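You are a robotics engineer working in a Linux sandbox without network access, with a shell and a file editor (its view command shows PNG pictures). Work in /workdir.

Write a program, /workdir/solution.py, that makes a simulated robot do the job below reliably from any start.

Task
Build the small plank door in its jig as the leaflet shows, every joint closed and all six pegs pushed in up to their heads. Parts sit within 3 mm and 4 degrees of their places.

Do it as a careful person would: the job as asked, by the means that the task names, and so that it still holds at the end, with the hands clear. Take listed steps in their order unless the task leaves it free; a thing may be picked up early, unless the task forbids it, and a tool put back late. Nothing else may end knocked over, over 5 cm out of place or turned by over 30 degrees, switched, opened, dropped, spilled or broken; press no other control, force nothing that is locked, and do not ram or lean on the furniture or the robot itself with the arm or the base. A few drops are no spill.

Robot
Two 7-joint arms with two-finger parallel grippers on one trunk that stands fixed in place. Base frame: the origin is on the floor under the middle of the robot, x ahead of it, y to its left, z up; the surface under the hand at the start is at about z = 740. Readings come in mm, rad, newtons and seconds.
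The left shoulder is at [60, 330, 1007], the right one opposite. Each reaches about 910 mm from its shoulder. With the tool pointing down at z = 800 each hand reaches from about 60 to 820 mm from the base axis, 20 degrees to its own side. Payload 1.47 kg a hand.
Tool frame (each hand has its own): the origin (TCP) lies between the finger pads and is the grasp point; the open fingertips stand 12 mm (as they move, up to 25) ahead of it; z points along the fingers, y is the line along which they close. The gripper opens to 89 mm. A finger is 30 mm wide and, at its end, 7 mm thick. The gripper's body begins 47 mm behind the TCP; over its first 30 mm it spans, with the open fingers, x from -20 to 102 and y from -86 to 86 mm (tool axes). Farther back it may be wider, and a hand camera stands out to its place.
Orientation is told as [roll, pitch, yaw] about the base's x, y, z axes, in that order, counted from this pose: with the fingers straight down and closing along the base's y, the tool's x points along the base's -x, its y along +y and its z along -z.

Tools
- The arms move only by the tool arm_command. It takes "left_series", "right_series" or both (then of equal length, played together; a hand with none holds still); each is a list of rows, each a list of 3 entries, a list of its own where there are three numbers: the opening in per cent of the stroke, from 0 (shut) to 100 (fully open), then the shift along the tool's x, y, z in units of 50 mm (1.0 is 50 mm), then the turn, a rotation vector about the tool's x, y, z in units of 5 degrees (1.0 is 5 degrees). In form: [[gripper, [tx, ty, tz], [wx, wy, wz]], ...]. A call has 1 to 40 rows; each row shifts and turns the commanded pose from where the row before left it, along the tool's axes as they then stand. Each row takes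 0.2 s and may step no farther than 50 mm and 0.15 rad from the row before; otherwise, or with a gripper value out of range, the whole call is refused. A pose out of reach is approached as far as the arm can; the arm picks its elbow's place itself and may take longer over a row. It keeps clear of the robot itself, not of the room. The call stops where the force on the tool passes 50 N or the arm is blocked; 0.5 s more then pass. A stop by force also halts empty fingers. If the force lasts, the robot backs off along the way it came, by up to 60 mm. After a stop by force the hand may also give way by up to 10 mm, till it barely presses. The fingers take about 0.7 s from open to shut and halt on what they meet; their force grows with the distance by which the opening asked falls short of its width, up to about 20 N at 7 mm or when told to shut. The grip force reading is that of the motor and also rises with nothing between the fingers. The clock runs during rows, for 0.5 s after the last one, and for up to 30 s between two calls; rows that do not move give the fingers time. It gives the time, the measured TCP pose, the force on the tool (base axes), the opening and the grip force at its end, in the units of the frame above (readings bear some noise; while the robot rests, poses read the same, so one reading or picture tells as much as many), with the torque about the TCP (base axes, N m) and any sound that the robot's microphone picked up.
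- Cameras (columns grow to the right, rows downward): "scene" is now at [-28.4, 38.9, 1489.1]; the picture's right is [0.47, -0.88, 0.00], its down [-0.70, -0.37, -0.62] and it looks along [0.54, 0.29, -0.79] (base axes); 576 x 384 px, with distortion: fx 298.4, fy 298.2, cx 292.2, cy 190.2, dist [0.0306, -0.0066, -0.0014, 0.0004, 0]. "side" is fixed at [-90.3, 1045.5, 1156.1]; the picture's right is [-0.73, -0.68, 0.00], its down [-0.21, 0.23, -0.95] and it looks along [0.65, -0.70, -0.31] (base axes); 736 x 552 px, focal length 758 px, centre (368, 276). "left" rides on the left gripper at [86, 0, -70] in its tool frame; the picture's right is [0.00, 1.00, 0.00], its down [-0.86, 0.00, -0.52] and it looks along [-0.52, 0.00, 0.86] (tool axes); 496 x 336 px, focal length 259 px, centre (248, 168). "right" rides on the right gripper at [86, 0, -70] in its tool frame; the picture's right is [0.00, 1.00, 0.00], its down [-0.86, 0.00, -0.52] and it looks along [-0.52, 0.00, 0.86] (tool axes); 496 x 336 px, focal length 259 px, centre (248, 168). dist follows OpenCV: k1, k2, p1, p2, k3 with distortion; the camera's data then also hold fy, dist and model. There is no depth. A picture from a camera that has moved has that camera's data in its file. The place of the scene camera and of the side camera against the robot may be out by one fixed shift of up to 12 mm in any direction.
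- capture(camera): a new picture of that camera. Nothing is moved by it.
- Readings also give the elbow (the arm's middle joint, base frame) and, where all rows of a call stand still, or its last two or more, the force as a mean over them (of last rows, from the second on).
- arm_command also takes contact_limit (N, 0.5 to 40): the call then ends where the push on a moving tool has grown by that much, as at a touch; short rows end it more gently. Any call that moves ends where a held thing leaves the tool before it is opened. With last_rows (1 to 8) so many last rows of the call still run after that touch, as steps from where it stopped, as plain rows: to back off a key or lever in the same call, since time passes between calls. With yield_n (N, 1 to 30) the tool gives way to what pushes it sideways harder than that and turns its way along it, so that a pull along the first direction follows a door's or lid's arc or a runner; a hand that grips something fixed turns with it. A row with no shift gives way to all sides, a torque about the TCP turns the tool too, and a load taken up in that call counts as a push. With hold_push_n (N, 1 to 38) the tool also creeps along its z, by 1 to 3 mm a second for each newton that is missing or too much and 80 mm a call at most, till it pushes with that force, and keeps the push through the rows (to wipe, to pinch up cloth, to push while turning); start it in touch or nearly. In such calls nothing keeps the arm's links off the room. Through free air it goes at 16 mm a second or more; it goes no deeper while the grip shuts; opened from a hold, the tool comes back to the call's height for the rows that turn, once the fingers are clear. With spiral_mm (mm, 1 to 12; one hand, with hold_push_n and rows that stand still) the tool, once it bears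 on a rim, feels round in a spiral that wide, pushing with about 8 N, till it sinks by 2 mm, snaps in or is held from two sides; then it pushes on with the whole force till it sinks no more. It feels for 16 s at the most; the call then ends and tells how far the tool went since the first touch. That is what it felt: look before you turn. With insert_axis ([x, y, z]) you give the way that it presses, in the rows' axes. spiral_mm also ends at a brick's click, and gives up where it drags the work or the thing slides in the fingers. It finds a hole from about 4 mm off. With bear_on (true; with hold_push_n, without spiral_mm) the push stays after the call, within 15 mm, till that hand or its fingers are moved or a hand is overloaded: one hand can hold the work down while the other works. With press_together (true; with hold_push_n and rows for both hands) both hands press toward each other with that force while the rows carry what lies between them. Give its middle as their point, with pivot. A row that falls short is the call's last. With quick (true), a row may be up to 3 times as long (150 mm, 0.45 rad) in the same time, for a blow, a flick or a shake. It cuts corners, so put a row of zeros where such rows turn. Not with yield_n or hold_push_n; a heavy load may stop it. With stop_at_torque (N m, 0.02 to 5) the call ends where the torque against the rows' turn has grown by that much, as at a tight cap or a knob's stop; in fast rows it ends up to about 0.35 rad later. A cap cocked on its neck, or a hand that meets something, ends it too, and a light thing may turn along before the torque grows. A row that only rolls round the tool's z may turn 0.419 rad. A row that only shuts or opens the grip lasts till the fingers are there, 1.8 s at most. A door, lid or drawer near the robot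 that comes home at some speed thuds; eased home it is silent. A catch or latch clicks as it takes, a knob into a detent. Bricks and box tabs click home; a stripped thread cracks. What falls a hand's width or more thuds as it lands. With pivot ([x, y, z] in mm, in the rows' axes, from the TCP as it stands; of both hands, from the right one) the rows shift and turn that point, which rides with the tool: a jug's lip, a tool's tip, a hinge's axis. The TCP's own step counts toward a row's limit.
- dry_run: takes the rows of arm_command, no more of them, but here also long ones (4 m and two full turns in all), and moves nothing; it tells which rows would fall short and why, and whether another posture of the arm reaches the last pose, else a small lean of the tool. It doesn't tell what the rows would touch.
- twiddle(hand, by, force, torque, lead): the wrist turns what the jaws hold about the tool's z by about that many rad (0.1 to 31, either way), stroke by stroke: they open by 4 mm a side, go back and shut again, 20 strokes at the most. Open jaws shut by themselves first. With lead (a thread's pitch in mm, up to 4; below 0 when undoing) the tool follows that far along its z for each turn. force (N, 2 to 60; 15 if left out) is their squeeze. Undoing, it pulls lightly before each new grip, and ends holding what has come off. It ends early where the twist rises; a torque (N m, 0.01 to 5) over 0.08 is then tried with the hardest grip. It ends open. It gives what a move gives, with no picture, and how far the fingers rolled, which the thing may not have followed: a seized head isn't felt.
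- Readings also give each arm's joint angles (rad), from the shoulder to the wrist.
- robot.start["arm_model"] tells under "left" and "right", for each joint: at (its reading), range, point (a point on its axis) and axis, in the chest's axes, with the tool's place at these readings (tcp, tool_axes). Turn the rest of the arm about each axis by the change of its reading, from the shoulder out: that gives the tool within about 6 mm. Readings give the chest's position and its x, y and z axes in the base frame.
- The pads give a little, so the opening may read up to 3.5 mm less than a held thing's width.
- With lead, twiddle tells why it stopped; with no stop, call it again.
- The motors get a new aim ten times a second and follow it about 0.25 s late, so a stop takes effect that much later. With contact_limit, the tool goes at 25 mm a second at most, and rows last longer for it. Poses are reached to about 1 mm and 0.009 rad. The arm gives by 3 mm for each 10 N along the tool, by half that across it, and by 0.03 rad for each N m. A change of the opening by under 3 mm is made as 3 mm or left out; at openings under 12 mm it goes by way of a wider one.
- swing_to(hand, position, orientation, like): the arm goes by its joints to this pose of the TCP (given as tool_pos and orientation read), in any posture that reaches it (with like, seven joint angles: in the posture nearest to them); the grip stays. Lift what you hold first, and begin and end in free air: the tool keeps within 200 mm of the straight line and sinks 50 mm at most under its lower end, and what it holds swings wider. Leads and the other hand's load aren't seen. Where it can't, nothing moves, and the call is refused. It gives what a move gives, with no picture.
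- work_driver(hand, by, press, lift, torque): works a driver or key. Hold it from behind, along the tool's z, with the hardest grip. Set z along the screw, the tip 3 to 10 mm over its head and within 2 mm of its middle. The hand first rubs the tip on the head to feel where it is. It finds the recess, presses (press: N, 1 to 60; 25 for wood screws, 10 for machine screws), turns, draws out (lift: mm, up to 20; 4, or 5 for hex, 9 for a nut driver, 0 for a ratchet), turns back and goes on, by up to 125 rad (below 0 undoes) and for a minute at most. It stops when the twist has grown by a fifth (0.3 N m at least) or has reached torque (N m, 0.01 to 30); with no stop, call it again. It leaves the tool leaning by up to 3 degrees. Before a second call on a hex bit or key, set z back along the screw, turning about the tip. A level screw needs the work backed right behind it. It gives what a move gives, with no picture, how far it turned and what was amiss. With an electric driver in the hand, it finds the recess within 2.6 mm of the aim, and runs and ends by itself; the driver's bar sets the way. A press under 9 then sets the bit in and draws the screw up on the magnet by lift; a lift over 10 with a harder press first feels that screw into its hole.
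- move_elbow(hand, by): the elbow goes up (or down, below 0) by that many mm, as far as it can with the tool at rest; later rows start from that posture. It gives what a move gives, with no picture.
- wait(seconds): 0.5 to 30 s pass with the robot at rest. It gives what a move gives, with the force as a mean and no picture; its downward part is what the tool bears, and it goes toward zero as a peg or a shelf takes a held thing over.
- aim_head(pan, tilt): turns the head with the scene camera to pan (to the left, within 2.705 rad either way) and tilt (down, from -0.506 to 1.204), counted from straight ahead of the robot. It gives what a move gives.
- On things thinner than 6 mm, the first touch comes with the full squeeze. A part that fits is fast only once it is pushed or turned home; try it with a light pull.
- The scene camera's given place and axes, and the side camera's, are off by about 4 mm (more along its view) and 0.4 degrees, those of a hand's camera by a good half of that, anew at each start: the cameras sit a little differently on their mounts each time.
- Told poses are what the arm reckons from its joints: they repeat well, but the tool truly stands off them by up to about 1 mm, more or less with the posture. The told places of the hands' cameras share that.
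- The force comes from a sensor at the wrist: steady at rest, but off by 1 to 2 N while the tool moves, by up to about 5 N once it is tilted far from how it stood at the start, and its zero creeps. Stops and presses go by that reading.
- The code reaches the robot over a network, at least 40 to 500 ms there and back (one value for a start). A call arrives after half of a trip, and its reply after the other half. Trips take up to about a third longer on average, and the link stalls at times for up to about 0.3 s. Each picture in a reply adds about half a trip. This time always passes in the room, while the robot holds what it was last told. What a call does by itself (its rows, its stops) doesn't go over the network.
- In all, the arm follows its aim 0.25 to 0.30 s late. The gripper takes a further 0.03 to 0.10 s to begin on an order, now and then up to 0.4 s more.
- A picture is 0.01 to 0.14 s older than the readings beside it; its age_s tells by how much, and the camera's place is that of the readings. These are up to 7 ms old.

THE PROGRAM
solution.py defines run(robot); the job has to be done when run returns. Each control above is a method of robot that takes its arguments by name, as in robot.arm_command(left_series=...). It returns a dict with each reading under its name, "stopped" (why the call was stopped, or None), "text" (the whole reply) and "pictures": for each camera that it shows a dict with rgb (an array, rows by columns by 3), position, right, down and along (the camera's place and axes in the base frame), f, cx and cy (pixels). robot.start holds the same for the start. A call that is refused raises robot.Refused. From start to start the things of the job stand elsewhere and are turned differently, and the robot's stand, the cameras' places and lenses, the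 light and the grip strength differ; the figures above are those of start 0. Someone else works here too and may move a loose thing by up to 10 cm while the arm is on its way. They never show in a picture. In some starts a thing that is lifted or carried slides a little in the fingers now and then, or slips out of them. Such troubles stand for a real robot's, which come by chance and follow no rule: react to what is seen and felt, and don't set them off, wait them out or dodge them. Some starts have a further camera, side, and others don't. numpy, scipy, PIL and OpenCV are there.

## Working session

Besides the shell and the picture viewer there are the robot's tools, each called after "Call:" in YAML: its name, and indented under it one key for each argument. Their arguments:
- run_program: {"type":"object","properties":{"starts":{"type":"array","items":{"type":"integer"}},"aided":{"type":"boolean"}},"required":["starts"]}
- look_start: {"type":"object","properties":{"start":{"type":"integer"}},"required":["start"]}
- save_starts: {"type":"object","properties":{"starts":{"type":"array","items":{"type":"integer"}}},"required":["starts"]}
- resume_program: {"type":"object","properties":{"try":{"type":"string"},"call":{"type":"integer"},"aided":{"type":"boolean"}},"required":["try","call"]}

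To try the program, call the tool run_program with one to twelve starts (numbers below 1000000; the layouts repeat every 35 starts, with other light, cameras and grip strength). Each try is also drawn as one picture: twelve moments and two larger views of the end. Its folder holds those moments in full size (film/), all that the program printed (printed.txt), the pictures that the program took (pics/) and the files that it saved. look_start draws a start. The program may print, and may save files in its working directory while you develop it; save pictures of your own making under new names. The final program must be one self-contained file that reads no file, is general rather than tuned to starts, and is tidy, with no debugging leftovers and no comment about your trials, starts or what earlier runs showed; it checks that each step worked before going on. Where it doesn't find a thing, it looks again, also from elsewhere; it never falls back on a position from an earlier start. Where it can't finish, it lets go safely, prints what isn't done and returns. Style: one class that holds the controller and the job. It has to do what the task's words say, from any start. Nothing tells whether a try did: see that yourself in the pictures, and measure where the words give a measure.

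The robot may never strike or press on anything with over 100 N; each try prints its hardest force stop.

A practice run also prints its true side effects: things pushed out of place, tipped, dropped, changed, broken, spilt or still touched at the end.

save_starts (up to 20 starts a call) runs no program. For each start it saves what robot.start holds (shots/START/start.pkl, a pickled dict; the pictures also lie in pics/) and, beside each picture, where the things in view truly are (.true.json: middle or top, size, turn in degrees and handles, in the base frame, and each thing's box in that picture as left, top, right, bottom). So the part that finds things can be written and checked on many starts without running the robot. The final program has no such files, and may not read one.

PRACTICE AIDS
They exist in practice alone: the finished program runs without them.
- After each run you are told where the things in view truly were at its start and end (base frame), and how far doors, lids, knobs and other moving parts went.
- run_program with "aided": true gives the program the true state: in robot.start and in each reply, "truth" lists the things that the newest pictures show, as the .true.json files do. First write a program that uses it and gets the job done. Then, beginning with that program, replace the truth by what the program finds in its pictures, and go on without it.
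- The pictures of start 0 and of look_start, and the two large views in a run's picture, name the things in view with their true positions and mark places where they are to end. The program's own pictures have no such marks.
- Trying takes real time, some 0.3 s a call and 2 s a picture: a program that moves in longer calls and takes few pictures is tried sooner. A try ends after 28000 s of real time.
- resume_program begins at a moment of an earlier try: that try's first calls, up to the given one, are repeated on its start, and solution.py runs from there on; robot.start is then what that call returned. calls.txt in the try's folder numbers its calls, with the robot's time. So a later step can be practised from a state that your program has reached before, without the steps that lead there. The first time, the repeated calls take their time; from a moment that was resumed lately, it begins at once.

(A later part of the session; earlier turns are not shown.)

Call:
run_program:
  starts: [22,29,30,31,32,33,56,73,77,89]

```text
start 22: the program ran to its end; ended at 2217 s after 969 calls; force stops 0; side effects: none; picture: runs/019_start22/film.png
truly, at the start (base frame, mm): door stile middle [507.0, 249.0, 760.0], turned 88.0 degrees; door stile middle [440.0, 186.0, 760.0], turned -96.0 degrees; end rail middle [683.0, 405.0, 768.0], turned 88.0 degrees; middle rail middle [743.0, 547.0, 751.0], turned -14.0 degrees; end rail middle [760.0, 227.0, 769.0], turned 85.0 degrees; door board middle [562.0, -80.0, 781.0], turned -90.0 degrees; door board middle [602.0, -80.0, 781.0], turned -90.0 degrees; door board middle [642.0, -80.0, 781.0], turned -90.0 degrees; door board middle [682.0, -80.0, 781.0], turned -90.0 degrees; oak peg middle [470.0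, 579.0, 767.0], turned -90.0 degrees; oak peg middle [470.0, 541.0, 767.0], turned -90.0 degrees; oak peg middle [470.0, 503.0, 767.0], turned -90.0 degrees; oak peg middle [470.0, -41.0, 767.0], turned -90.0 degrees; oak peg middle [470.0, -79.0, 767.0], turned -90.0 degrees; oak peg middle [470.0, -117.0, 767.0], turned -90.0 degrees
truly, at the end (base frame, mm): door stile middle [621.0, 240.0, 790.0], turned 90.0 degrees; door stile middle [622.0, 240.0, 950.0], turned -90.0 degrees; end rail middle [622.0, 405.0, 870.0], turned -90.0 degrees; middle rail middle [622.0, 240.0, 870.0], turned 90.0 degrees; end rail middle [622.0, 75.0, 870.0], turned 90.0 degrees; door board middle [621.0, 326.0, 836.0], turned -90.0 degrees; door board middle [622.0, 155.0, 836.0], turned -90.0 degrees; door board middle [622.0, 326.0, 902.0], turned -90.0 degrees; door board middle [622.0, 156.0, 902.0], turned -90.0 degrees; oak peg middle [618.0, 76.0, 786.0], turned -91.0 degrees; oak peg middle [618.0, 241.0, 786.0], turned -90.0 degrees; oak peg middle [618.0, 405.0, 786.0], turned -90.0 degrees; oak peg middle [619.0, 240.0, 952.0], turned -90.0 degrees; oak peg middle [619.0, 75.0, 952.0], turned -90.0 degrees; oak peg middle [619.0, 405.0, 953.0], turned -90.0 degrees; dead bolt middle [422.0, -548.0, 747.0], turned -90.0 degrees

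start 29: the program ran to its end; ended at 1561 s after 718 calls; force stops 0; side effects: none; picture: runs/019_start29/film.png
truly, at the start (base frame, mm): door stile middle [478.0, 315.0, 760.0], turned 88.0 degrees; door stile middle [407.0, 260.0, 760.0], turned -90.0 degrees; end rail middle [694.0, 719.0, 751.0], turned 108.0 degrees; middle rail middle [427.0, 716.0, 751.0], turned 92.0 degrees; end rail middle [348.0, 495.0, 751.0], turned -180.0 degrees; door board middle [512.0, -30.0, 781.0], turned -90.0 degrees; door board middle [552.0, -30.0, 781.0], turned -90.0 degrees; door board middle [592.0, -30.0, 781.0], turned -90.0 degrees; door board middle [632.0, -30.0, 781.0], turned -90.0 degrees; oak peg middle [420.0, 629.0, 767.0], turned -90.0 degrees; oak peg middle [420.0, 591.0, 767.0], turned -90.0 degrees; oak peg middle [420.0, 553.0, 767.0], turned -90.0 degrees; oak peg middle [420.0, 9.0, 767.0], turned -90.0 degrees; oak peg middle [420.0, -29.0, 767.0], turned -90.0 degrees; oak peg middle [420.0, -67.0, 767.0], turned -90.0 degrees; brass lever middle [520.0, -200.0, 759.0], turned -90.0 degrees
truly, at the end (base frame, mm): door stile middle [572.0, 290.0, 790.0], turned -90.0 degrees; door stile middle [572.0, 289.0, 950.0], turned 90.0 degrees; end rail middle [572.0, 124.0, 870.0], turned 90.0 degrees; middle rail middle [572.0, 289.0, 870.0], turned 90.0 degrees; end rail middle [572.0, 454.0, 870.0], turned -90.0 degrees; door board middle [572.0, 204.0, 836.0], turned -90.0 degrees; door board middle [572.0, 374.0, 836.0], turned -90.0 degrees; door board middle [572.0, 375.0, 902.0], turned -90.0 degrees; door board middle [572.0, 205.0, 902.0], turned -90.0 degrees; oak peg middle [568.0, 455.0, 952.0], turned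 -90.0 degrees; oak peg middle [569.0, 289.0, 952.0], turned -90.0 degrees; oak peg middle [569.0, 125.0, 952.0], turned -90.0 degrees; oak peg middle [568.0, 125.0, 786.0], turned -90.0 degrees; oak peg middle [568.0, 290.0, 786.0], turned -90.0 degrees; oak peg middle [568.0, 455.0, 786.0], turned -90.0 degrees; dead bolt middle [372.0, -498.0, 747.0], turned -90.0 degrees

start 30: the program ran to its end; ended at 1775 s after 792 calls; force stops 0; side effects: none; picture: runs/019_start30/film.png
truly, at the start (base frame, mm): door stile middle [421.0, 354.0, 760.0], turned 91.0 degrees; door stile middle [335.0, 300.0, 760.0], turned -93.0 degrees; end rail middle [691.0, 456.0, 751.0], turned 165.0 degrees; middle rail middle [342.0, 673.0, 751.0], turned -39.0 degrees; end rail middle [690.0, 419.0, 773.0], turned 177.0 degrees; door board middle [512.0, 20.0, 781.0], turned -90.0 degrees; door board middle [552.0, 20.0, 781.0], turned -90.0 degrees; door board middle [592.0, 20.0, 781.0], turned -90.0 degrees; door board middle [632.0, 20.0, 781.0], turned -90.0 degrees; oak peg middle [420.0, 679.0, 767.0], turned -90.0 degrees; oak peg middle [420.0, 641.0, 767.0], turned -90.0 degrees; oak peg middle [420.0, 603.0, 767.0], turned -90.0 degrees; oak peg middle [420.0, 59.0, 767.0], turned -90.0 degrees; oak peg middle [420.0, 21.0, 767.0], turned -90.0 degrees; oak peg middle [420.0, -17.0, 767.0], turned -90.0 degrees; brass lever middle [520.0, -150.0, 759.0], turned -90.0 degrees
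truly, at the end (base frame, mm): door stile middle [572.0, 340.0, 790.0], turned 90.0 degrees; door stile middle [572.0, 340.0, 950.0], turned -90.0 degrees; end rail middle [572.0, 175.0, 870.0], turned 90.0 degrees; middle rail middle [572.0, 340.0, 870.0], turned -90.0 degrees; end rail middle [572.0, 504.0, 870.0], turned -89.0 degrees; door board middle [572.0, 254.0, 836.0], turned -90.0 degrees; door board middle [572.0, 424.0, 836.0], turned -90.0 degrees; door board middle [572.0, 255.0, 902.0], turned -90.0 degrees; door board middle [572.0, 425.0, 902.0], turned -90.0 degrees; oak peg middle [568.0, 505.0, 786.0], turned -90.0 degrees; oak peg middle [568.0, 340.0, 786.0], turned -90.0 degrees; oak peg middle [569.0, 505.0, 952.0], turned -90.0 degrees; oak peg middle [568.0, 175.0, 786.0], turned -90.0 degrees; oak peg middle [569.0, 340.0, 952.0], turned -90.0 degrees; oak peg middle [569.0, 174.0, 952.0], turned -90.0 degrees; dead bolt middle [372.0, -448.0, 747.0], turned -90.0 degrees

start 31: the program ran to its end; ended at 1632 s after 746 calls; force stops 0; side effects: none; picture: runs/019_start31/film.png
truly, at the start (base frame, mm): door stile middle [625.0, 227.0, 760.0], turned -92.0 degrees; door stile middle [313.0, 270.0, 760.0], turned -88.0 degrees; end rail middle [466.0, 88.0, 769.0], turned 82.0 degrees; middle rail middle [453.0, 433.0, 768.0], turned -27.0 degrees; end rail middle [557.0, 668.0, 751.0], turned -77.0 degrees; door board middle [462.0, -80.0, 781.0], turned -90.0 degrees; door board middle [502.0, -80.0, 781.0], turned -90.0 degrees; door board middle [542.0, -80.0, 781.0], turned -90.0 degrees; door board middle [582.0, -80.0, 781.0], turned -90.0 degrees; oak peg middle [370.0, 579.0, 767.0], turned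 -90.0 degrees; oak peg middle [370.0, 541.0, 767.0], turned -90.0 degrees; oak peg middle [370.0, 503.0, 767.0], turned -90.0 degrees; oak peg middle [370.0, -41.0, 767.0], turned -90.0 degrees; oak peg middle [370.0, -79.0, 767.0], turned -90.0 degrees; oak peg middle [370.0, -117.0, 767.0], turned -90.0 degrees; door leaflet middle [795.0, 305.0, 873.0], turned -95.0 degrees
truly, at the end (base frame, mm): door stile middle [521.0, 241.0, 790.0], turned -90.0 degrees; door stile middle [522.0, 241.0, 950.0], turned -90.0 degrees; end rail middle [522.0, 76.0, 870.0], turned 90.0 degrees; middle rail middle [522.0, 241.0, 870.0], turned -90.0 degrees; end rail middle [522.0, 406.0, 870.0], turned -90.0 degrees; door board middle [522.0, 156.0, 836.0], turned 90.0 degrees; door board middle [522.0, 326.0, 836.0], turned -90.0 degrees; door board middle [522.0, 327.0, 902.0], turned 90.0 degrees; door board middle [522.0, 157.0, 902.0], turned -90.0 degrees; oak peg middle [518.0, 405.0, 786.0], turned -90.0 degrees; oak peg middle [519.0, 406.0, 952.0], turned -90.0 degrees; oak peg middle [519.0, 76.0, 952.0], turned -90.0 degrees; oak peg middle [519.0, 241.0, 952.0], turned -90.0 degrees; oak peg middle [518.0, 240.0, 786.0], turned -90.0 degrees; oak peg middle [518.0, 75.0, 787.0], turned -89.0 degrees; dead bolt middle [322.0, -548.0, 747.0], turned -90.0 degrees

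start 32: the program ran to its end; ended at 1617 s after 765 calls; force stops 0; side effects: none; picture: runs/019_start32/film.png
truly, at the start (base frame, mm): door stile middle [511.0, 235.0, 760.0], turned -91.0 degrees; door stile middle [404.0, 266.0, 760.0], turned -86.0 degrees; end rail middle [742.0, 406.0, 751.0], turned -146.0 degrees; middle rail middle [402.0, 639.0, 751.0], turned 154.0 degrees; end rail middle [532.0, 726.0, 751.0], turned 136.0 degrees; door board middle [562.0, -80.0, 781.0], turned -90.0 degrees; door board middle [602.0, -80.0, 781.0], turned -90.0 degrees; door board middle [642.0, -80.0, 781.0], turned -90.0 degrees; door board middle [682.0, -80.0, 781.0], turned -90.0 degrees; oak peg middle [470.0, 579.0, 767.0], turned -90.0 degrees; oak peg middle [470.0, 541.0, 767.0], turned -90.0 degrees; oak peg middle [470.0, 503.0, 767.0], turned -90.0 degrees; oak peg middle [470.0, -41.0, 767.0], turned -90.0 degrees; oak peg middle [470.0, -79.0, 767.0], turned -90.0 degrees; oak peg middle [470.0, -117.0, 767.0], turned -90.0 degrees; brass lever middle [570.0, -250.0, 759.0], turned -90.0 degrees
truly, at the end (base frame, mm): door stile middle [622.0, 240.0, 790.0], turned 90.0 degrees; door stile middle [622.0, 241.0, 950.0], turned -90.0 degrees; end rail middle [622.0, 76.0, 870.0], turned 90.0 degrees; middle rail middle [622.0, 241.0, 870.0], turned -90.0 degrees; end rail middle [622.0, 406.0, 870.0], turned -90.0 degrees; door board middle [622.0, 326.0, 836.0], turned 90.0 degrees; door board middle [622.0, 155.0, 836.0], turned -90.0 degrees; door board middle [622.0, 155.0, 902.0], turned 90.0 degrees; door board middle [622.0, 326.0, 902.0], turned -90.0 degrees; oak peg middle [618.0, 240.0, 786.0],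 turned -90.0 degrees; oak peg middle [618.0, 405.0, 786.0], turned -90.0 degrees; oak peg middle [618.0, 75.0, 786.0], turned -90.0 degrees; oak peg middle [619.0, 240.0, 952.0], turned -90.0 degrees; oak peg middle [618.0, 76.0, 952.0], turned -90.0 degrees; oak peg middle [618.0, 406.0, 953.0], turned -90.0 degrees; dead bolt middle [422.0, -548.0, 747.0], turned -90.0 degrees

start 33: the program ran to its end; ended at 2507 s after 1197 calls; force stops 0; side effects: none; picture: runs/019_start33/film.png
truly, at the start (base frame, mm): door stile middle [447.0, 255.0, 760.0], turned 97.0 degrees; door stile middle [363.0, 269.0, 760.0], turned -88.0 degrees; end rail middle [605.0, 542.0, 789.0], turned 23.0 degrees; middle rail middle [631.0, 471.0, 782.0], turned -159.0 degrees; end rail middle [661.0, 207.0, 751.0], turned -175.0 degrees; door board middle [512.0, -30.0, 781.0], turned -90.0 degrees; door board middle [552.0, -30.0, 781.0], turned -90.0 degrees; door board middle [592.0, -30.0, 781.0], turned -90.0 degrees; door board middle [632.0, -30.0, 781.0], turned -90.0 degrees; oak peg middle [420.0, 629.0, 767.0], turned -90.0 degrees; oak peg middle [420.0, 591.0, 767.0], turned -90.0 degrees; oak peg middle [420.0, 553.0, 767.0], turned -90.0 degrees; oak peg middle [420.0, 9.0, 767.0], turned -90.0 degrees; oak peg middle [420.0, -29.0, 767.0], turned -90.0 degrees; oak peg middle [420.0, -67.0, 767.0], turned -90.0 degrees; brass lever middle [520.0, -200.0, 759.0], turned -90.0 degrees
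truly, at the end (base frame, mm): door stile middle [572.0, 290.0, 790.0], turned 90.0 degrees; door stile middle [572.0, 289.0, 950.0], turned 90.0 degrees; end rail middle [572.0, 454.0, 870.0], turned -90.0 degrees; middle rail middle [572.0, 289.0, 870.0], turned 90.0 degrees; end rail middle [572.0, 124.0, 870.0], turned 90.0 degrees; door board middle [572.0, 204.0, 836.0], turned 90.0 degrees; door board middle [572.0, 374.0, 836.0], turned 90.0 degrees; door board middle [572.0, 373.0, 902.0], turned -90.0 degrees; door board middle [572.0, 204.0, 902.0], turned -90.0 degrees; oak peg middle [568.0, 454.0, 952.0], turned -90.0 degrees; oak peg middle [569.0, 289.0, 952.0], turned -90.0 degrees; oak peg middle [569.0, 125.0, 953.0], turned -90.0 degrees; oak peg middle [568.0, 125.0, 786.0], turned -90.0 degrees; oak peg middle [569.0, 454.0, 786.0], turned -90.0 degrees; oak peg middle [568.0, 289.0, 786.0], turned -90.0 degrees; dead bolt middle [372.0, -498.0, 747.0], turned -90.0 degrees

start 56: the program ran to its end; ended at 1711 s after 788 calls; force stops 0; side effects: none; picture: runs/019_start56/film.png
truly, at the start (base frame, mm): 
truly, at the end (base frame, mm): door stile middle [622.0, 240.0, 790.0], turned -90.0 degrees; door stile middle [622.0, 240.0, 950.0], turned -90.0 degrees; end rail middle [622.0, 405.0, 870.0], turned -90.0 degrees; middle rail middle [622.0, 240.0, 870.0], turned 90.0 degrees; end rail middle [622.0, 75.0, 870.0], turned 89.0 degrees; door board middle [622.0, 155.0, 836.0], turned 90.0 degrees; door board middle [622.0, 325.0, 836.0], turned -90.0 degrees; door board middle [622.0, 155.0, 902.0], turned -90.0 degrees; door board middle [622.0, 325.0, 902.0], turned -90.0 degrees; oak peg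 middle [618.0, 406.0, 786.0], turned -90.0 degrees; oak peg middle [618.0, 240.0, 786.0], turned -90.0 degrees; oak peg middle [618.0, 76.0, 786.0], turned -90.0 degrees; oak peg middle [619.0, 240.0, 952.0], turned -90.0 degrees; oak peg middle [618.0, 76.0, 952.0], turned -90.0 degrees; oak peg middle [619.0, 406.0, 952.0], turned -90.0 degrees; dead bolt middle [422.0, -548.0, 747.0], turned -90.0 degrees

start 73: the program ran to its end; ended at 1795 s after 855 calls; force stops 0; side effects: none; picture: runs/019_start73/film.png
truly, at the start (base frame, mm): 
truly, at the end (base frame, mm): door stile middle [722.0, 240.0, 790.0], turned 90.0 degrees; door stile middle [722.0, 240.0, 950.0], turned -90.0 degrees; end rail middle [722.0, 75.0, 870.0], turned 90.0 degrees; middle rail middle [722.0, 240.0, 870.0], turned 90.0 degrees; end rail middle [722.0, 405.0, 870.0], turned -89.0 degrees; door board middle [722.0, 156.0, 836.0], turned -90.0 degrees; door board middle [722.0, 325.0, 836.0], turned -90.0 degrees; door board middle [722.0, 155.0, 902.0], turned 90.0 degrees; door board middle [722.0, 325.0, 902.0], turned 90.0 degrees; oak peg middle [719.0, 75.0, 952.0], turned -90.0 degrees; oak peg middle [719.0, 240.0, 952.0], turned -90.0 degrees; oak peg middle [718.0, 406.0, 952.0], turned -90.0 degrees; oak peg middle [718.0, 241.0, 786.0], turned -90.0 degrees; oak peg middle [718.0, 76.0, 786.0], turned -90.0 degrees; oak peg middle [718.0, 405.0, 786.0], turned -90.0 degrees; dead bolt middle [522.0, -548.0, 747.0], turned -90.0 degrees

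start 77: the program ran to its end; ended at 1853 s after 855 calls; force stops 0; side effects: none; picture: runs/019_start77/film.png
truly, at the start (base frame, mm): door stile middle [471.0, 218.0, 760.0], turned -88.0 degrees; door stile middle [404.0, 147.0, 760.0], turned -86.0 degrees; end rail middle [610.0, 370.0, 796.0], turned 180.0 degrees; middle rail middle [759.0, 454.0, 775.0], turned 95.0 degrees; end rail middle [744.0, 319.0, 751.0], turned -7.0 degrees; door board middle [562.0, -80.0, 781.0], turned -90.0 degrees; door board middle [602.0, -80.0, 781.0], turned -90.0 degrees; door board middle [642.0, -80.0, 781.0], turned -90.0 degrees; door board middle [682.0, -80.0, 781.0], turned -90.0 degrees; oak peg middle [470.0, 579.0, 767.0], turned -90.0 degrees; oak peg middle [470.0, 541.0, 767.0], turned -90.0 degrees; oak peg middle [470.0, 503.0, 767.0], turned -90.0 degrees; oak peg middle [470.0, -41.0, 767.0], turned -90.0 degrees; oak peg middle [470.0, -79.0, 767.0], turned -90.0 degrees; oak peg middle [470.0, -117.0, 767.0], turned -90.0 degrees; brass lever middle [570.0, -250.0, 759.0], turned -90.0 degrees
truly, at the end (base frame, mm): door stile middle [622.0, 240.0, 790.0], turned -90.0 degrees; door stile middle [622.0, 240.0, 950.0], turned 90.0 degrees; end rail middle [622.0, 405.0, 870.0], turned -90.0 degrees; middle rail middle [622.0, 240.0, 870.0], turned 90.0 degrees; end rail middle [622.0, 75.0, 870.0], turned 90.0 degrees; door board middle [622.0, 155.0, 836.0], turned -90.0 degrees; door board middle [622.0, 325.0, 836.0], turned -90.0 degrees; door board middle [622.0, 155.0, 902.0], turned -90.0 degrees; door board middle [622.0, 325.0, 902.0], turned 90.0 degrees; oak peg middle [618.0, 405.0, 786.0], turned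 -90.0 degrees; oak peg middle [618.0, 76.0, 786.0], turned -90.0 degrees; oak peg middle [617.0, 406.0, 952.0], turned -90.0 degrees; oak peg middle [618.0, 239.0, 786.0], turned -90.0 degrees; oak peg middle [619.0, 76.0, 952.0], turned -90.0 degrees; oak peg middle [619.0, 241.0, 952.0], turned -90.0 degrees; dead bolt middle [422.0, -548.0, 747.0], turned -90.0 degrees

start 89: the program ran to its end; ended at 1677 s after 766 calls; force stops 0; side effects: none; picture: runs/019_start89/film.png
truly, at the start (base frame, mm): 
truly, at the end (base frame, mm): door stile middle [671.0, 241.0, 790.0], turned -90.0 degrees; door stile middle [672.0, 241.0, 950.0], turned -90.0 degrees; end rail middle [672.0, 76.0, 870.0], turned 90.0 degrees; middle rail middle [672.0, 241.0, 870.0], turned -90.0 degrees; end rail middle [672.0, 406.0, 870.0], turned -90.0 degrees; door board middle [672.0, 326.0, 836.0], turned 90.0 degrees; door board middle [672.0, 155.0, 836.0], turned -90.0 degrees; door board middle [672.0, 156.0, 902.0], turned -90.0 degrees; door board middle [672.0, 326.0, 902.0], turned 90.0 degrees; oak peg middle [669.0, 241.0, 952.0], turned -90.0 degrees; oak peg middle [669.0, 406.0, 952.0], turned -90.0 degrees; oak peg middle [669.0, 76.0, 952.0], turned -90.0 degrees; oak peg middle [668.0, 241.0, 786.0], turned -90.0 degrees; oak peg middle [668.0, 75.0, 786.0], turned -90.0 degrees; oak peg middle [668.0, 405.0, 786.0], turned -90.0 degrees; dead bolt middle [472.0, -548.0, 747.0], turned -90.0 degrees
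```

```bash
cd /workdir; python3 dev/sm.py '019_*'; grep -h rss runs/019_*/log.txt; grep -h REFUSED runs/019_*/log.txt | sed "s/.*\] '//" | sed 's/[-0-9.]\+/N/g' | sort | uniq -c; grep -h " text" runs/019_*/log.txt | cut -c10- | sed 's/[-0-9.]\+/N/g' | cut -c1-140 | sort | uniq -c | sort -rn | head -20; cat runs/019_*/printed.txt
```

```text
22: |E|S+.p0.5.|E+.|M+.|E <651 v62 end rail slipped out> |E+.|B++(2.0,3.7)p0.9(3.7,60.6)p1.1(2.1,4.2)|B++.|B++(1.9,3.8)p0.7(2.8,4.1)|B++(2.3,4.0)p0.3.|S <1196 v131 stile slipped out> |S<>|S+.|P+(0.7,4.0)p-0.9.|P+(1.4,3.1)p0.0.|P+(1.1,4.7)p0.1.r|P+.|P+(1.2,6.0)p-18.9.|P+........ END 1790s cpu 228 calls 969
29: |S-+.|E+.|M+.|E+.|B++.|B++.|B++.|B++.|S+.|P+.|P+.|P+.|P+.|P+(1.3,10.9)p-19.4.|P+........ END 1441s cpu 205 calls 718
30: |S+(3.3,4.2)p0.3.|E+.|E+.|M+.|B++.|B++(2.1,31.4)p0.5(3.6,57.5)p0.0(2.6,3.9)|B++.|B++(2.5,3.7)p0.5(2.5,3.9)|S+.|P+.|P+.|P+.|P-+.|P+(0.8,8.5)p-19.0.|P+(1.0,13.5)p-20.0........ END 1551s cpu 213 calls 792
31: |E|S+(1.0,1.5)p0.0(2.7,4.8)|E+.|M-+.|E+.|B++.|B++.|B++.|B++.|S+.|P+.|P+.|P+.|P+.|P+.|P+(0.8,10.2)p-20.3........ END 1530s cpu 242 calls 746
32: |S-+.|E+.|E+.|M+.|B++(1.2,9.6)p0.5(2.1,3.7)|B++.|B++.|B++(2.5,3.6)p0.7(1.1,31.9)p0.5(2.7,3.7)|S+.|P+.|P+(0.9,3.9)p-0.5.|P+.r|P+.|P+(1.1,9.3)p-17.5.|P+........ END 1498s cpu 207 calls 765
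33: |S+--+--------- <482 v43 stile doesn't enter its place> |B--+|S+-+.|E+. <907 v141 end rail isn't where it was> |M+.|E+.|B++(2.2,3.6)p0.2.|B++(2.5,3.5)|B++(2.7,4.0)p0.4(2.7,4.0)|B++.|S+.|P+.|P+.|P+.|P+(0.6,5.2)p-18.2.|P+(2.0,13.3)p-19.9.|P++(2.0,14.6)p-19.4.(1.2,1.5)p0.3(3.9,3.6)....(3.1,-1.5). END 2051s cpu 302 calls 1197
56: |S+.|none|push|M+.|E+.|E+.|B++(2.0,3.8)p0.1.|B++(2.0,3.6)p0.1.|B++(2.7,4.3)p0.6.|B++.|S+.|P+.|P+.|P+.rrr|P+(1.0,7.2)p-17.0.|P+(1.1,7.5)p-18.7.|P+(1.2,8.8)p-19.4........ END 1540s cpu 218 calls 788
73: |S+.|E+.|E+.|M+.|B++.|none|B+|B++(2.5,3.4)|none|B+|B++.|none|B+|B++(2.3,30.6)p0.2(2.9,4.0)|S+.|P+.|P-+.|P+.|P+(1.1,9.0)p-17.8.|P+.|P+(1.4,7.8)p-19.0........ END 1565s cpu 194 calls 855
77: |E|S+.|M+.|E+.|E+.|B++.|B++(2.0,3.7)p0.7.|B++(2.4,3.9)p0.8.|B++(2.7,4.0)p0.9.|S+.|Prrr+(0.8,4.5)p-0.3.|P+.|P+.|P+.|P+.|P++(1.2,12.6)p-19.4.....(0.8,3.7)p-19.2... END 1618s cpu 232 calls 855
89: |S+.|M+.|E+.|E+.|B++.|B++.|B++.|none|B+|B++.|S+.|P+.|P+.|P+(0.7,5.5)p-0.6.|P+.|P+(0.6,8.5)p-19.5.|P+........ END 1433s cpu 193 calls 766
 1790 cpu 227.725506385 calls 969 rss 809
 1441 cpu 204.668404834 calls 718 rss 699
 1551 cpu 213.357620879 calls 792 rss 824
 1530 cpu 242.022192861 calls 746 rss 717
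 1498 cpu 207.106179987 calls 765 rss 785
 2051 cpu 301.828291801 calls 1197 rss 715
 1540 cpu 218.456292308 calls 788 rss 790
 1565 cpu 194.390591036 calls 855 rss 761
 1618 cpu 231.64937843 calls 855 rss 721
 1433 cpu 192.8855723 calls 766 rss 785
      8 it found no way there; nothing moved'
   1603 text every row is in reach
    180 text stopped in row N (left hand): the force on the tool changed by as much as was asked; the commanded pose now lies on the row's line, as 
      4 text stopped in row N (right hand): the force on the tool changed by as much as was asked; the commanded pose now lies on the row's line, as
      2 text stopped in row N (left hand): the held thing left the tool; the commanded pose is now the measured one
      1 text left hand out of reach, approached as far as the arm can: row N (row N: the arm is stretched; short by N mm and N rad)
      1 text heard: thud | stopped in row N (left hand): the held thing left the tool; the commanded pose is now the measured one
```

View /workdir/runs/019_start33/film.png

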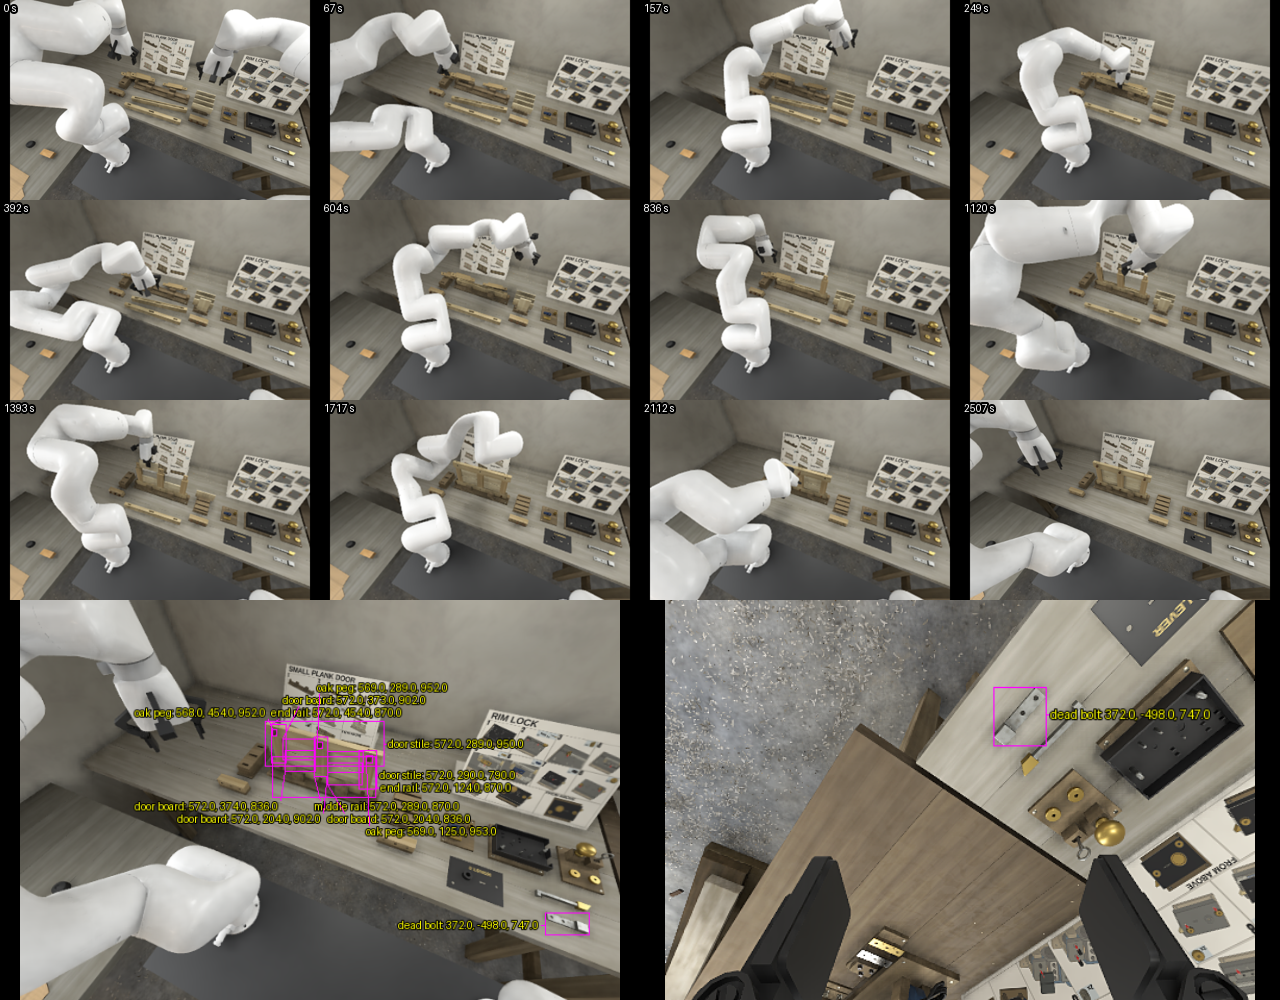

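```bash
cd /workdir; grep -E "PLAN|probe|SETBACK|FAILTRACK|find|missing|home level" runs/019_start33/log.txt | sed -n 10,62p | cut -c1-230
```

```text
  252   find leaflet 0.55 0.55 [762.42 363.86 740.57]
  269   find stile 0.77 0.77 [362.02 268.77 760.34]
  287   find stile 0.76 0.76 [446.73 254.24 760.45]
  305   find middle rail 0.65 0.65 [630.25 470.25 782.84]
  328   find end rail 0.70 0.70 [661.24 206.47 751.61]
  344   find end rail 0.66 0.66 [605.02 540.89 789.42]
  370 missing [] mount [-1.95  3.3  -5.43 -0.25 -5.98 -2.69]
  384 PLAN stile at [447. 255. 760.] -> [572. 289. 790.] cost -1.7 ease 1.00 w 22/36 pick [-0.  0. 97.] home [ -0.   0. -90.] short 0 grip [ 0.  0. 12.] n40
  412   probe 24 [0. 0. 0.] True level 17.6
  418   probe 24 [-2.  0.  0.] False level 20.7
  424   probe 24 [ 2. -0.  0.] False level 20.7
  430   probe 24 [0.  2.5 0. ] True level 19.1
  438   probe 24 [-0.  -2.5  0. ] False level 16.7
  443   probe 24 [-2.5  3.   0. ] False level 22.9
  448   probe 24 [ 2.5 -3.   0. ] False level 22.8
  452   probe 24 [2.5 3.  0. ] False level 23.7
  458   probe 24 [-2.5 -3.   0. ] False level 23.4
  462   probe 24 [-4.5   0.01  0.  ] False level 25.8
  467   probe 24 [ 4.5  -0.01  0.  ] False level 25.6
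  474   probe 24 [0.01 6.   0.  ] False level 16.8
  481   probe 24 [-0.01 -6.    0.  ] False level 16.6
  482 SETBACK the stile doesn't enter its place
  515 PLAN board at [512. -29. 782.] -> [511. -31. 815.] cost -10.3 ease 0.70 w 8/22 pick [-30.  -0. -90.] home [-60.   0.  90.] short 0 grip [ 0. 27.  9.] n41
  539   probe 16 [0. 0. 0.] False level 16.0
  543   probe 16 [-2.  0.  0.] False level 16.0
  547   probe 16 [ 2. -0.  0.] True level 8.5
  549   home level 0.0 short 0
  563   FAILTRACK middle rail 196 [0.   0.42] [632.99 470.73 785.08] [-2.02 -3.    0.27  1.47 -2.39 -2.13]
  563 PLAN stile at [446. 255. 760.] -> [572. 289. 790.] cost -1.7 ease 1.00 w 22/36 pick [-0.  0. 97.] home [ 0. -0. 90.] short 0 grip [ 0.  0. 12.] n16
  585   probe 24 [0. 0. 0.] True level 18.4
  594   probe 24 [-2.  0.  0.] False level 18.8
  601   probe 24 [ 2. -0.  0.] True level 16.1
  605   home level 1.2 short 0
  634   find middle rail 0.00 0.15 [572.02 289.02 870.32]
  735   find middle rail 0.00 0.18 [571.41 289.85 870.66]
  745 PLAN end rail at [661. 208. 752.] -> [571. 124. 870.] cost -0.0 ease 0.55 w 40/47 pick [ -0.   0. -85.] home [ -0. -90. 180.] short 0 grip [-15.   0.  -9.] n36
  768   probe 39 [0. 0. 0.] True level 32.2
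  772   home level -1.5 short 0
  805   find middle rail 0.42 0.42 [629.67 469.14 785.98]
  893   find middle rail 0.34 0.34 [558.12 363.62 831.39]
  907   FAILTRACK end rail 321 [0.36 0.36 0.42] [605.77 541.06 790.93] [ 3.11  2.9  -0.75 -2.11  1.59  3.14]
  907 SETBACK the end rail isn't where it was
  926   find middle rail 0.73 0.73 [630.15 470.68 782.86]
  946   find end rail 0.71 0.71 [605.35 540.91 790.32]
  964 PLAN middle rail at [630. 471. 782.] -> [572. 289. 870.] cost 0.8 ease 0.31 w 50/57 pick [  5.  -6. -69.] home [ -0. -70. 180.] short 0 grip [-21.  -0.  -2.] n34
  990   probe 39 [0. 0. 0.] True level 32.4
  995   home level -1.3 short 0
 1013 PLAN end rail at [605. 542. 789.] -> [572. 454. 870.] cost -0.4 ease 0.95 w 40/54 pick [-42. -25. 109.] home [ -0. -20.  -0.] short 0 grip [-9.  1. 64.] n32
 1034   probe 39 [0. 0. 0.] True level 32.6
 1041   home level -0.5 short 0
 1156 PLAN board at [512. -31. 812.] -> [572. 204. 836.] cost 2.1 ease 1.00 w 66/80 pick [  0. -49.  -1.] home [ 58. -69. -50.] short 32 grip [-5. -7. -0.] n32
 1189   probe 166 [0. 0. 0.] True level 159.5
 1196   probe 127 [0. 0. 0.] True level 119.7
```

```bash
cd /workdir; cat dev/off.py; cat dev/lg.sh; cat dev/sh2.py
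```

```text
import os; os.environ['OPENBLAS_NUM_THREADS']='1'
import sys,glob,json; sys.path.insert(0,'/workdir'); from mont import mont
for f in('p1','p3','p3b','p2','p2b','c1'): exec(compile(open(f'/workdir/dev/{f}.py').read(),f'/workdir/dev/{f}.py','exec'))
np.set_printoptions(suppress=True,linewidth=200,precision=2)
def load(s):
    L=pickle.load(open(sorted(glob.glob(f'/workdir/runs/*_start{s}/survey.pkl'))[-1],'rb'))
    V=[]
    for p,st in L:
        right,along=unit(np.array(p['right'])),unit(np.array(p['along'])); down=unit(np.cross(along,right))
        cam=frame(np.cross(down,along),down,along,p['position'])
        V.append(make_view(p,tool(st,'left'),MOUNT,st['left_grip_width'])); V[-1].told=cam
    return V
def draw(view,things,s=2,only=None):
    im=cv2.resize(view.rgb[...,::-1],None,fx=s,fy=s,interpolation=cv2.INTER_CUBIC)
    for t in only or things:
        e=visible_edges(view,t,things)
        for p in project(view,apply(t.pose,e[:,:3]))[0]: cv2.circle(im,tuple((((p+.5)*s-.5)*16).astype(int)),14,(0,0,255),-1,cv2.LINE_AA,4)
    return im
def top(lines,things=()):
    im=np.zeros((520,900,3),np.uint8); f=lambda p:(int((920-p[1])*.72*16),int((980-p[0])*.72*16))
    for t in things:
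        for p in apply(t.pose,t.solid.edges[:,:3]): cv2.circle(im,f(p),12,(255,255,255),-1,cv2.LINE_AA,4)
    for l in lines:
        c=cv2.applyColorMap(np.uint8([[np.clip((l[:,2].mean()-725)*2,0,255)]]),cv2.COLORMAP_TURBO)[0,0].tolist()
        cv2.line(im,f(l[0]),f(l[1]),c,1,cv2.LINE_AA,4)
    return im
def records(run):
    f=open(sorted(glob.glob(f'/workdir/runs/{run}/views.pkl'))[-1],'rb'); R=[]
    while 1:
        try: R.append(pickle.load(f))
        except Exception: return R
def view_of(r,mount=None):
    return make_view(dict(r,rgb=cv2.imdecode(r['png'],1)),r['tool'],r['mount'] if mount is None else mount,float(r['width']))
def things_of(L,S): return [Record(solid=S[k],pose=p,place=None) for k,p in L]
# lg.sh run from to [extra grep -v]
awk -v a=$2 -v b=$3 '$1>=a && $1<=b' /workdir/runs/$1/log.txt | grep -v "${4:-   move\|   swing\|   text\|unseen}" | sed 's/  */ /g; s/\[ /[/g; s/ \]/]/g; s/contact_limit//' | cut -c1-200
from off import *
# sh2.py cols scale run:idx[t|n] ...   t: tones
S=make_solids(); ims=[]; lab=[]; C={}
for a in sys.argv[3:]:
    run,i=a.split(':'); mode=i.lstrip('0123456789'); i=int(i[:len(i)-len(mode)])
    if '_' not in run: run='*_start'+run
    if run not in C: C[run]=records(run)
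    R=C[run]; v=view_of(R[i]); T=things_of(R[i+('a' in mode)]['things'],S)
    ims.append(cv2.merge([np.uint8(v.tones[...,k]/MAP_SCALE*255*w) for k,w in ((0,.4),(1,1),(2,1))]) if 't' in mode else draw(v,[] if 'n' in mode else T,1)); lab.append(a)
    if float(sys.argv[2])>1: ims[-1]=cv2.resize(ims[-1],None,fx=float(sys.argv[2]),fy=float(sys.argv[2])) if 't' in mode else draw(v,[] if 'n' in mode else T,float(sys.argv[2]))
mont(ims,int(sys.argv[1]),'/workdir/view/a.png',min(1,float(sys.argv[2])),lab)
```

```bash
cd /workdir/dev; sh lg.sh 019_start33 384 440 "text\|unseen" | cut -c1-170; sh lg.sh 019_start33 481 516 "text\|unseen" | cut -c1-170
```

```text
 384 PLAN stile at [447. 255. 760.] -> [572. 289. 790.] cost -1.7 ease 1.00 w 22/36 pick [-0. 0. 97.] home [-0. 0. -90.] short 0 grip [0. 0. 12.] n40
 386 move [509.68 237.65 1130.17] miss [-0.56 1.89 0.2 -0.03 0.22 -0.06] F [-0.1 -0.1 -0.2] [-0.01 -0.03 0.] 88.8 [-1.61 0.76 2.17 1.96 -0.55 1.28 -1.51]
 387 swing [-1.45 0.71 2.16 1.78 -0.58 1.76 -0.73] [-1.44 0.72 2.15 1.78 -0.59 1.77 -0.72]
 389 move [447.22 255.02 832.37] miss [-0.39 -0.28 -0.17 0.09 -0.05 0.1] F [-0.3 0.3 -0.2] [-0.04 -0.05 0.01] 69.9 [-1.37 0.84 1.62 2.42 -1. 1.08 -0.52]
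 389 view 22
 389 track stile 216 [0.87] [447.3 255.26 760.65] [-0.14 -0.26 0.43 -0.09 -0.01 0.09]
 390 move [447.22 255.02 832.37] miss [-0.4 -0.18 0.03 -0.03 -0.11 0.1] F [-0.4 0. -0.3] [0. -0.06 0.01] 36.1 [-1.37 0.84 1.62 2.42 -1.01 1.08 -0.52]
 391 move [447.3 255.28 772.79] miss [-0.64 -0.29 -0.6 -0.03 -0.14 0.02] F [-0.5 -0.1 -0.4] [0.01 -0.07 0.01] 36.1 {'': 8} [-1.24 0.85 1.4 2.43 -1.15 0.95 -0.45]
 392 view 23
 392 track stile 114 [0.75] [447.36 255.26 760.76] [-0.06 0. 0.11 0.01 0.02 -0.01]
 393 move [447.3 255.28 772.79] miss [-0.43 -0.36 -0.59 -0.03 -0.14 0.02] F [-0.6 0.4 0.] [-0.02 -0.1 -0.01] 22.1 [-1.24 0.85 1.4 2.43 -1.15 0.95 -0.45]
 396 move [447.3 255.28 847.79] miss [-0. -0.51 -1.39 -0.03 -0.2 0.02] F [-0.1 -0.3 -1.7] [0.05 -0.02 0.] 22.1 {'': 25} [-1.4 0.82 1.67 2.41 -0.96 1.09 -0.55]
 397 view 24
 397 track stile 100 [0.75] [446.84 255.62 835.16] [-0.1 0.2 0.2 -0.15 0.01 -0.03]
 404 move [571.75 289.47 855.41] miss [0.48 0.55 -0.31 -0.01 -0.12 -0.37] F [-0.7 -0.1 -1.7] [0.02 -0.11 0.] 22.1 [-0.78 0.45 0.94 2.01 -0.47 0.91 1.97]
 405 view 25
 405 track stile 100 [0.76] [571.03 288.9 843.95] [-0.07 0.29 0.09 -0.11 0.02 -0.09]
 407 move [571.82 289.16 831.33] miss [0.07 0.42 -0.43 -0.03 -0. 0.17] F [-0.3 0. -1.8] [0.01 -0.04 0.] 22.1 {'': 5} [-0.76 0.5 0.91 2.02 -0.53 0.87 2.02]
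 408 view 26
 408 track stile 100 [0.75] [571.21 289.15 819.93] [-0.02 0.16 0.18 -0.07 0.02 -0.02]
 409 move [571.83 288.99 829.14] miss [-0.3 0.23 -0.25 -0.05 0.06 0.04] F [-0.3 0.3 -1.6] [-0.04 -0.04 0.] 22.1 {'': 8} [-0.75 0.5 0.9 2.02 -0.53 0.86 2.02]
 411 move [571.83 288.99 818.14] miss [-0.3 0.03 0.56 0.06 0.57 0.15] F [1.7 1.8 0.1] [-0.25 -0.05 0.] 22.1 {'': 5} [-0.74 0.52 0.89 2.03 -0.55 0.84 2.03]
 412 view 27
 412 track stile 100 [0.76] [571.66 289.26 807.73] [0.03 0. 0. -0.3 0.03 -0.02]
 412 probe 24 [0. 0. 0.] True level 17.6
 413 move [571.8 288.93 805.14] miss [-0.68 -0.12 6.15 0.03 -0.27 0.14] F [-0.3 0.7 0.1] [-0.01 -0.04 0.05] 22.1 {'': 12} stopped in row 7 (left hand): the force on the t
 415 move [571.9 289.5 831.14] miss [-0.3 -0.4 -0.15 -0. -0. -0.] F [-0.4 -0.2 -2.2] [0.03 -0.06 0.] 22.1 {'': 25} [-0.73 0.49 0.89 2.02 -0.52 0.87 2.02]
 416 view 28
 416 track stile 100 [0.69] [572.2 289.87 819.84] [0.04 -0.11 -0.19 -0.76 0.03 -0.02]
 416 move [569.75 288.9 829.33] miss [-0.1 -0.45 0.37 -0. 0.49 0.12] F [-0.4 -0.5 -1.9] [0.08 -0.06 0.] 22.1 {'': 8} [-0.73 0.49 0.89 2.03 -0.52 0.86 2.02]
 418 move [569.75 288.9 818.33] miss [-0.96 -1.27 3.65 0.18 0.6 -0.17] F [4. 0.5 -1.7] [-0.07 -0.22 -0.2] 22.1 {'': 5} stopped in row 10 (left hand): the force on the too
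 418 probe 24 [-2. 0. 0.] False level 20.7
 420 move [571. 289.8 831.33] miss [0.18 1.8 0.77 -0.18 -0.06 0.28] F [-0.2 -0.1 -1.6] [0.02 -0.03 0.] 22.1 {'': 25} [-0.74 0.48 0.89 2.03 -0.51 0.86 2.01]
 420 view 29
 420 track stile 98 [0.75] [569.03 289.83 821.09] [-0.07 0.18 0.15 -0.78 0.01 -0.08]
 421 move [573.82 288.57 830.09] miss [0.75 -0.07 0.35 -0.24 -0.5 0.04] F [-0.5 0. -1.6] [0. -0.08 -0.01] 22.1 {'': 8} [-0.69 0.49 0.86 2. -0.55 0.89 2.05]
 424 move [573.82 288.57 818.18] miss [0.28 1.04 3.74 -0.35 -0.5 0.04] F [-1. 0.2 -2.] [0.02 0.02 0.02] 22.1 {'': 5} stopped in row 11 (left hand): the force on the tool 
 424 probe 24 [2. -0. 0.] False level 20.7
 425 move [572.8 288.1 831.17] miss [-0.34 -1.5 1.01 0.11 0. 0.] F [-0.2 0.3 -1.9] [-0.03 -0.03 -0.01] 22.1 {'': 25} [-0.69 0.48 0.85 2. -0.54 0.89 2.04]
 425 view 30
 425 track stile 98 [0.78] [574.05 289.26 821.37] [-0.03 0.28 0.17 -0.48 0. 0.]
 426 move [571.86 290.7 830.2] miss [-0.43 0.15 0.58 0.27 -0.08 0.04] F [-0.3 -0.1 -2.] [0.02 -0.04 0.] 22.1 {'': 8} [-0.7 0.47 0.85 2.02 -0.54 0.87 2.04]
 429 move [571.86 290.7 818.] miss [-0.61 0.04 1.87 0.27 -0.53 -0.08] F [0.4 -2.7 -0.3] [0.22 -0.02 -0.02] 22.1 {'': 5} [-0.68 0.49 0.83 2.03 -0.56 0.85 2.06]
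 430 view 31
 430 track stile 98 [0.78] [571.64 292.37 809.25] [-0.01 0.21 0.17 -0.12 0. -0.01]
 430 probe 24 [0. 2.5 0.] True level 19.1
 432 move [571.86 290.47 804.83] miss [-0.54 -0.67 7.25 0.15 -0.31 0.03] F [-0.3 -1.1 -0.5] [0.14 -0.04 0.04] 22.1 {'': 12} stopped in row 7 (left hand): the force on the
 433 move [572.5 290.6 830.83] miss [-0.27 -0.4 -0.44 0. 0. 0.] F [-0.3 -0.2 -2.1] [0.04 -0.04 -0.01] 22.1 {'': 25} [-0.68 0.47 0.83 2.02 -0.53 0.87 2.04]
 434 view 32
 434 track stile 98 [0.77] [572.82 292.45 819.95] [0.1 0.4 0.2 0.94 0.08 0.04]
 435 move [571.75 285.24 828.66] miss [-0.55 0.05 -0.27 0.08 0.18 0.01] F [0. 0.8 -1.] [-0.12 -0.01 0.01] 22.1 {'': 8} [-0.68 0.47 0.84 2.02 -0.51 0.85 2.03]
 437 move [571.75 285.24 817.66] miss [-1.36 -0.35 -0.29 0.08 0.46 -0.04] F [-0.4 1.1 -0.4] [-0.24 -0.03 -0.04] 22.1 {'': 5} [-0.67 0.5 0.82 2.03 -0.53 0.83 2.03]
 437 view 33
 438 track stile 98 [0.76] [571.97 287.73 806.9] [-0.05 -0.11 -0.01 -0.86 -0.01 0.03]
 438 probe 24 [-0. -2.5 0.] False level 16.7
 439 move [571.75 285.89 830.95] miss [-0.21 0.04 0.04 0.08 0.06 0.07] F [-0.4 -0.2 -1.7] [0.03 -0.06 0.] 22.1 {'': 25} [-0.68 0.47 0.84 2.02 -0.5 0.86 2.02]
 440 view 34
 440 track stile 98 [0.79] [571.55 287.3 820.55] [-0.02 -0. 0.04 -0.51 -0. -0.01]
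 481 view 43
 481 track stile 97 [0.77] [571.79 282.36 806.73] [-0.02 0.04 -0.11 -0.89 -0.02 0.02]
 481 probe 24 [-0.01 -6. 0.] False level 16.6
 482 move [571.86 281.27 830.76] miss [0.79 0.37 -0.31 -0.34 -0.13 0.17] F [-0.3 0. -1.7] [0. -0.05 -0.01] 22.1 {'': 25} [-0.58 0.45 0.76 2.01 -0.48 0.87 2.03]
 482 SETBACK the stile doesn't enter its place
 484 move [571.86 281.18 860.76] miss [0.52 0.06 -0.62 -0.34 -0.13 0.17] F [-0.4 -0.1 -1.5] [0.01 -0.05 -0.01] 22.1 {'': 15} [-0.63 0.4 0.81 1.99 -0.44 0.93 2.]
 491 move [447.2 255.02 847.37] miss [-0.58 -0.38 0.13 0.37 -0.11 0.16] F [-0.6 -0.4 -1.6] [0.05 -0.09 0.] 22.1 [-0.87 -0.11 1.06 2.48 0.16 0.73 -1.37]
 497 move [447.2 255.02 766.45] miss [-0.62 -0.51 5.64 0.37 -0.45 0.1] F [-1.1 -0.4 0.] [0.28 -0.09 0.1] 22.1 {'': 10} stopped in row 33 (left hand): the force on the too
 499 move [446.8 254.4 772.1] miss [-0.06 -0.31 -0.1 0.11 0.51 0.] F [-0.6 -0.1 0.1] [0. -0.09 0.01] 26.9 [-0.75 0.25 0.89 2.51 -0.39 0.52 -0.96]
 499 move [446.8 254.4 772.1] miss [-0.06 -0.31 -0.1 0.11 0.46 0.] F [-0.5 0. -0.3] [-0.01 -0.07 0.] 35.6 [-0.75 0.25 0.89 2.51 -0.39 0.52 -0.96]
 501 move [446.8 254.4 822.1] miss [-0.03 -0.51 -0.2 -0. 0.46 0.] F [-0.5 0.2 -0.4] [-0.02 -0.08 0.] 35.6 {'': 15} [-0.87 0.01 1.06 2.5 -0.01 0.64 -1.24]
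 501 CHECKPOINT 154 view 44
 504 move [453.37 261.09 1130.17] miss [-1.88 -0.92 0.12 -0.11 0.4 -0.11] F [-0.3 -0.3 -0.5] [0.04 -0.05 0.] 35.6 [-0.81 -0.37 0.77 1.82 0.26 1.6 -1.51]
 505 swing [-1.19 0.77 2.15 2.08 -0.89 1. -0.4] [-1.19 0.76 2.15 2.08 -0.88 1. -0.41]
 507 move [464.77 24.21 863.21] miss [-0.63 -0.22 0.19 -0.08 -0.06 -0.28] F [-0.1 -0.3 -0.4] [0.01 -0.03 0.03] 88.3 [-0.8 0.52 1.32 2.39 -1.59 0.27 0.21]
 507 view 44
 509 move [527.88 11.19 880.65] miss [0.14 0.02 -0.04 0.05 0.15 0.] F [-0.6 -0.1 -0.4] [-0.01 -0.07 0.02] 88.3 [-0.45 0.96 1.26 1.65 -0.54 1.2 -0.1]
 510 view 45
 512 track stile 217 [0.34 0.28 0.75] [446.6 255.13 761.13] [0.29 -2. -0.77 3.78 -0.27 0.1]
 512 track board 64 [0.74] [512.47 -29.07 781.87] [1.23 1.68 0.15 0.12 -0.24 0.12]
 515 PLAN board at [512. -29. 782.] -> [511. -31. 815.] cost -10.3 ease 0.70 w 8/22 pick [-30. -0. -90.] home [-60. 0. 90.] short 0 grip [0. 27. 9.] n41
```

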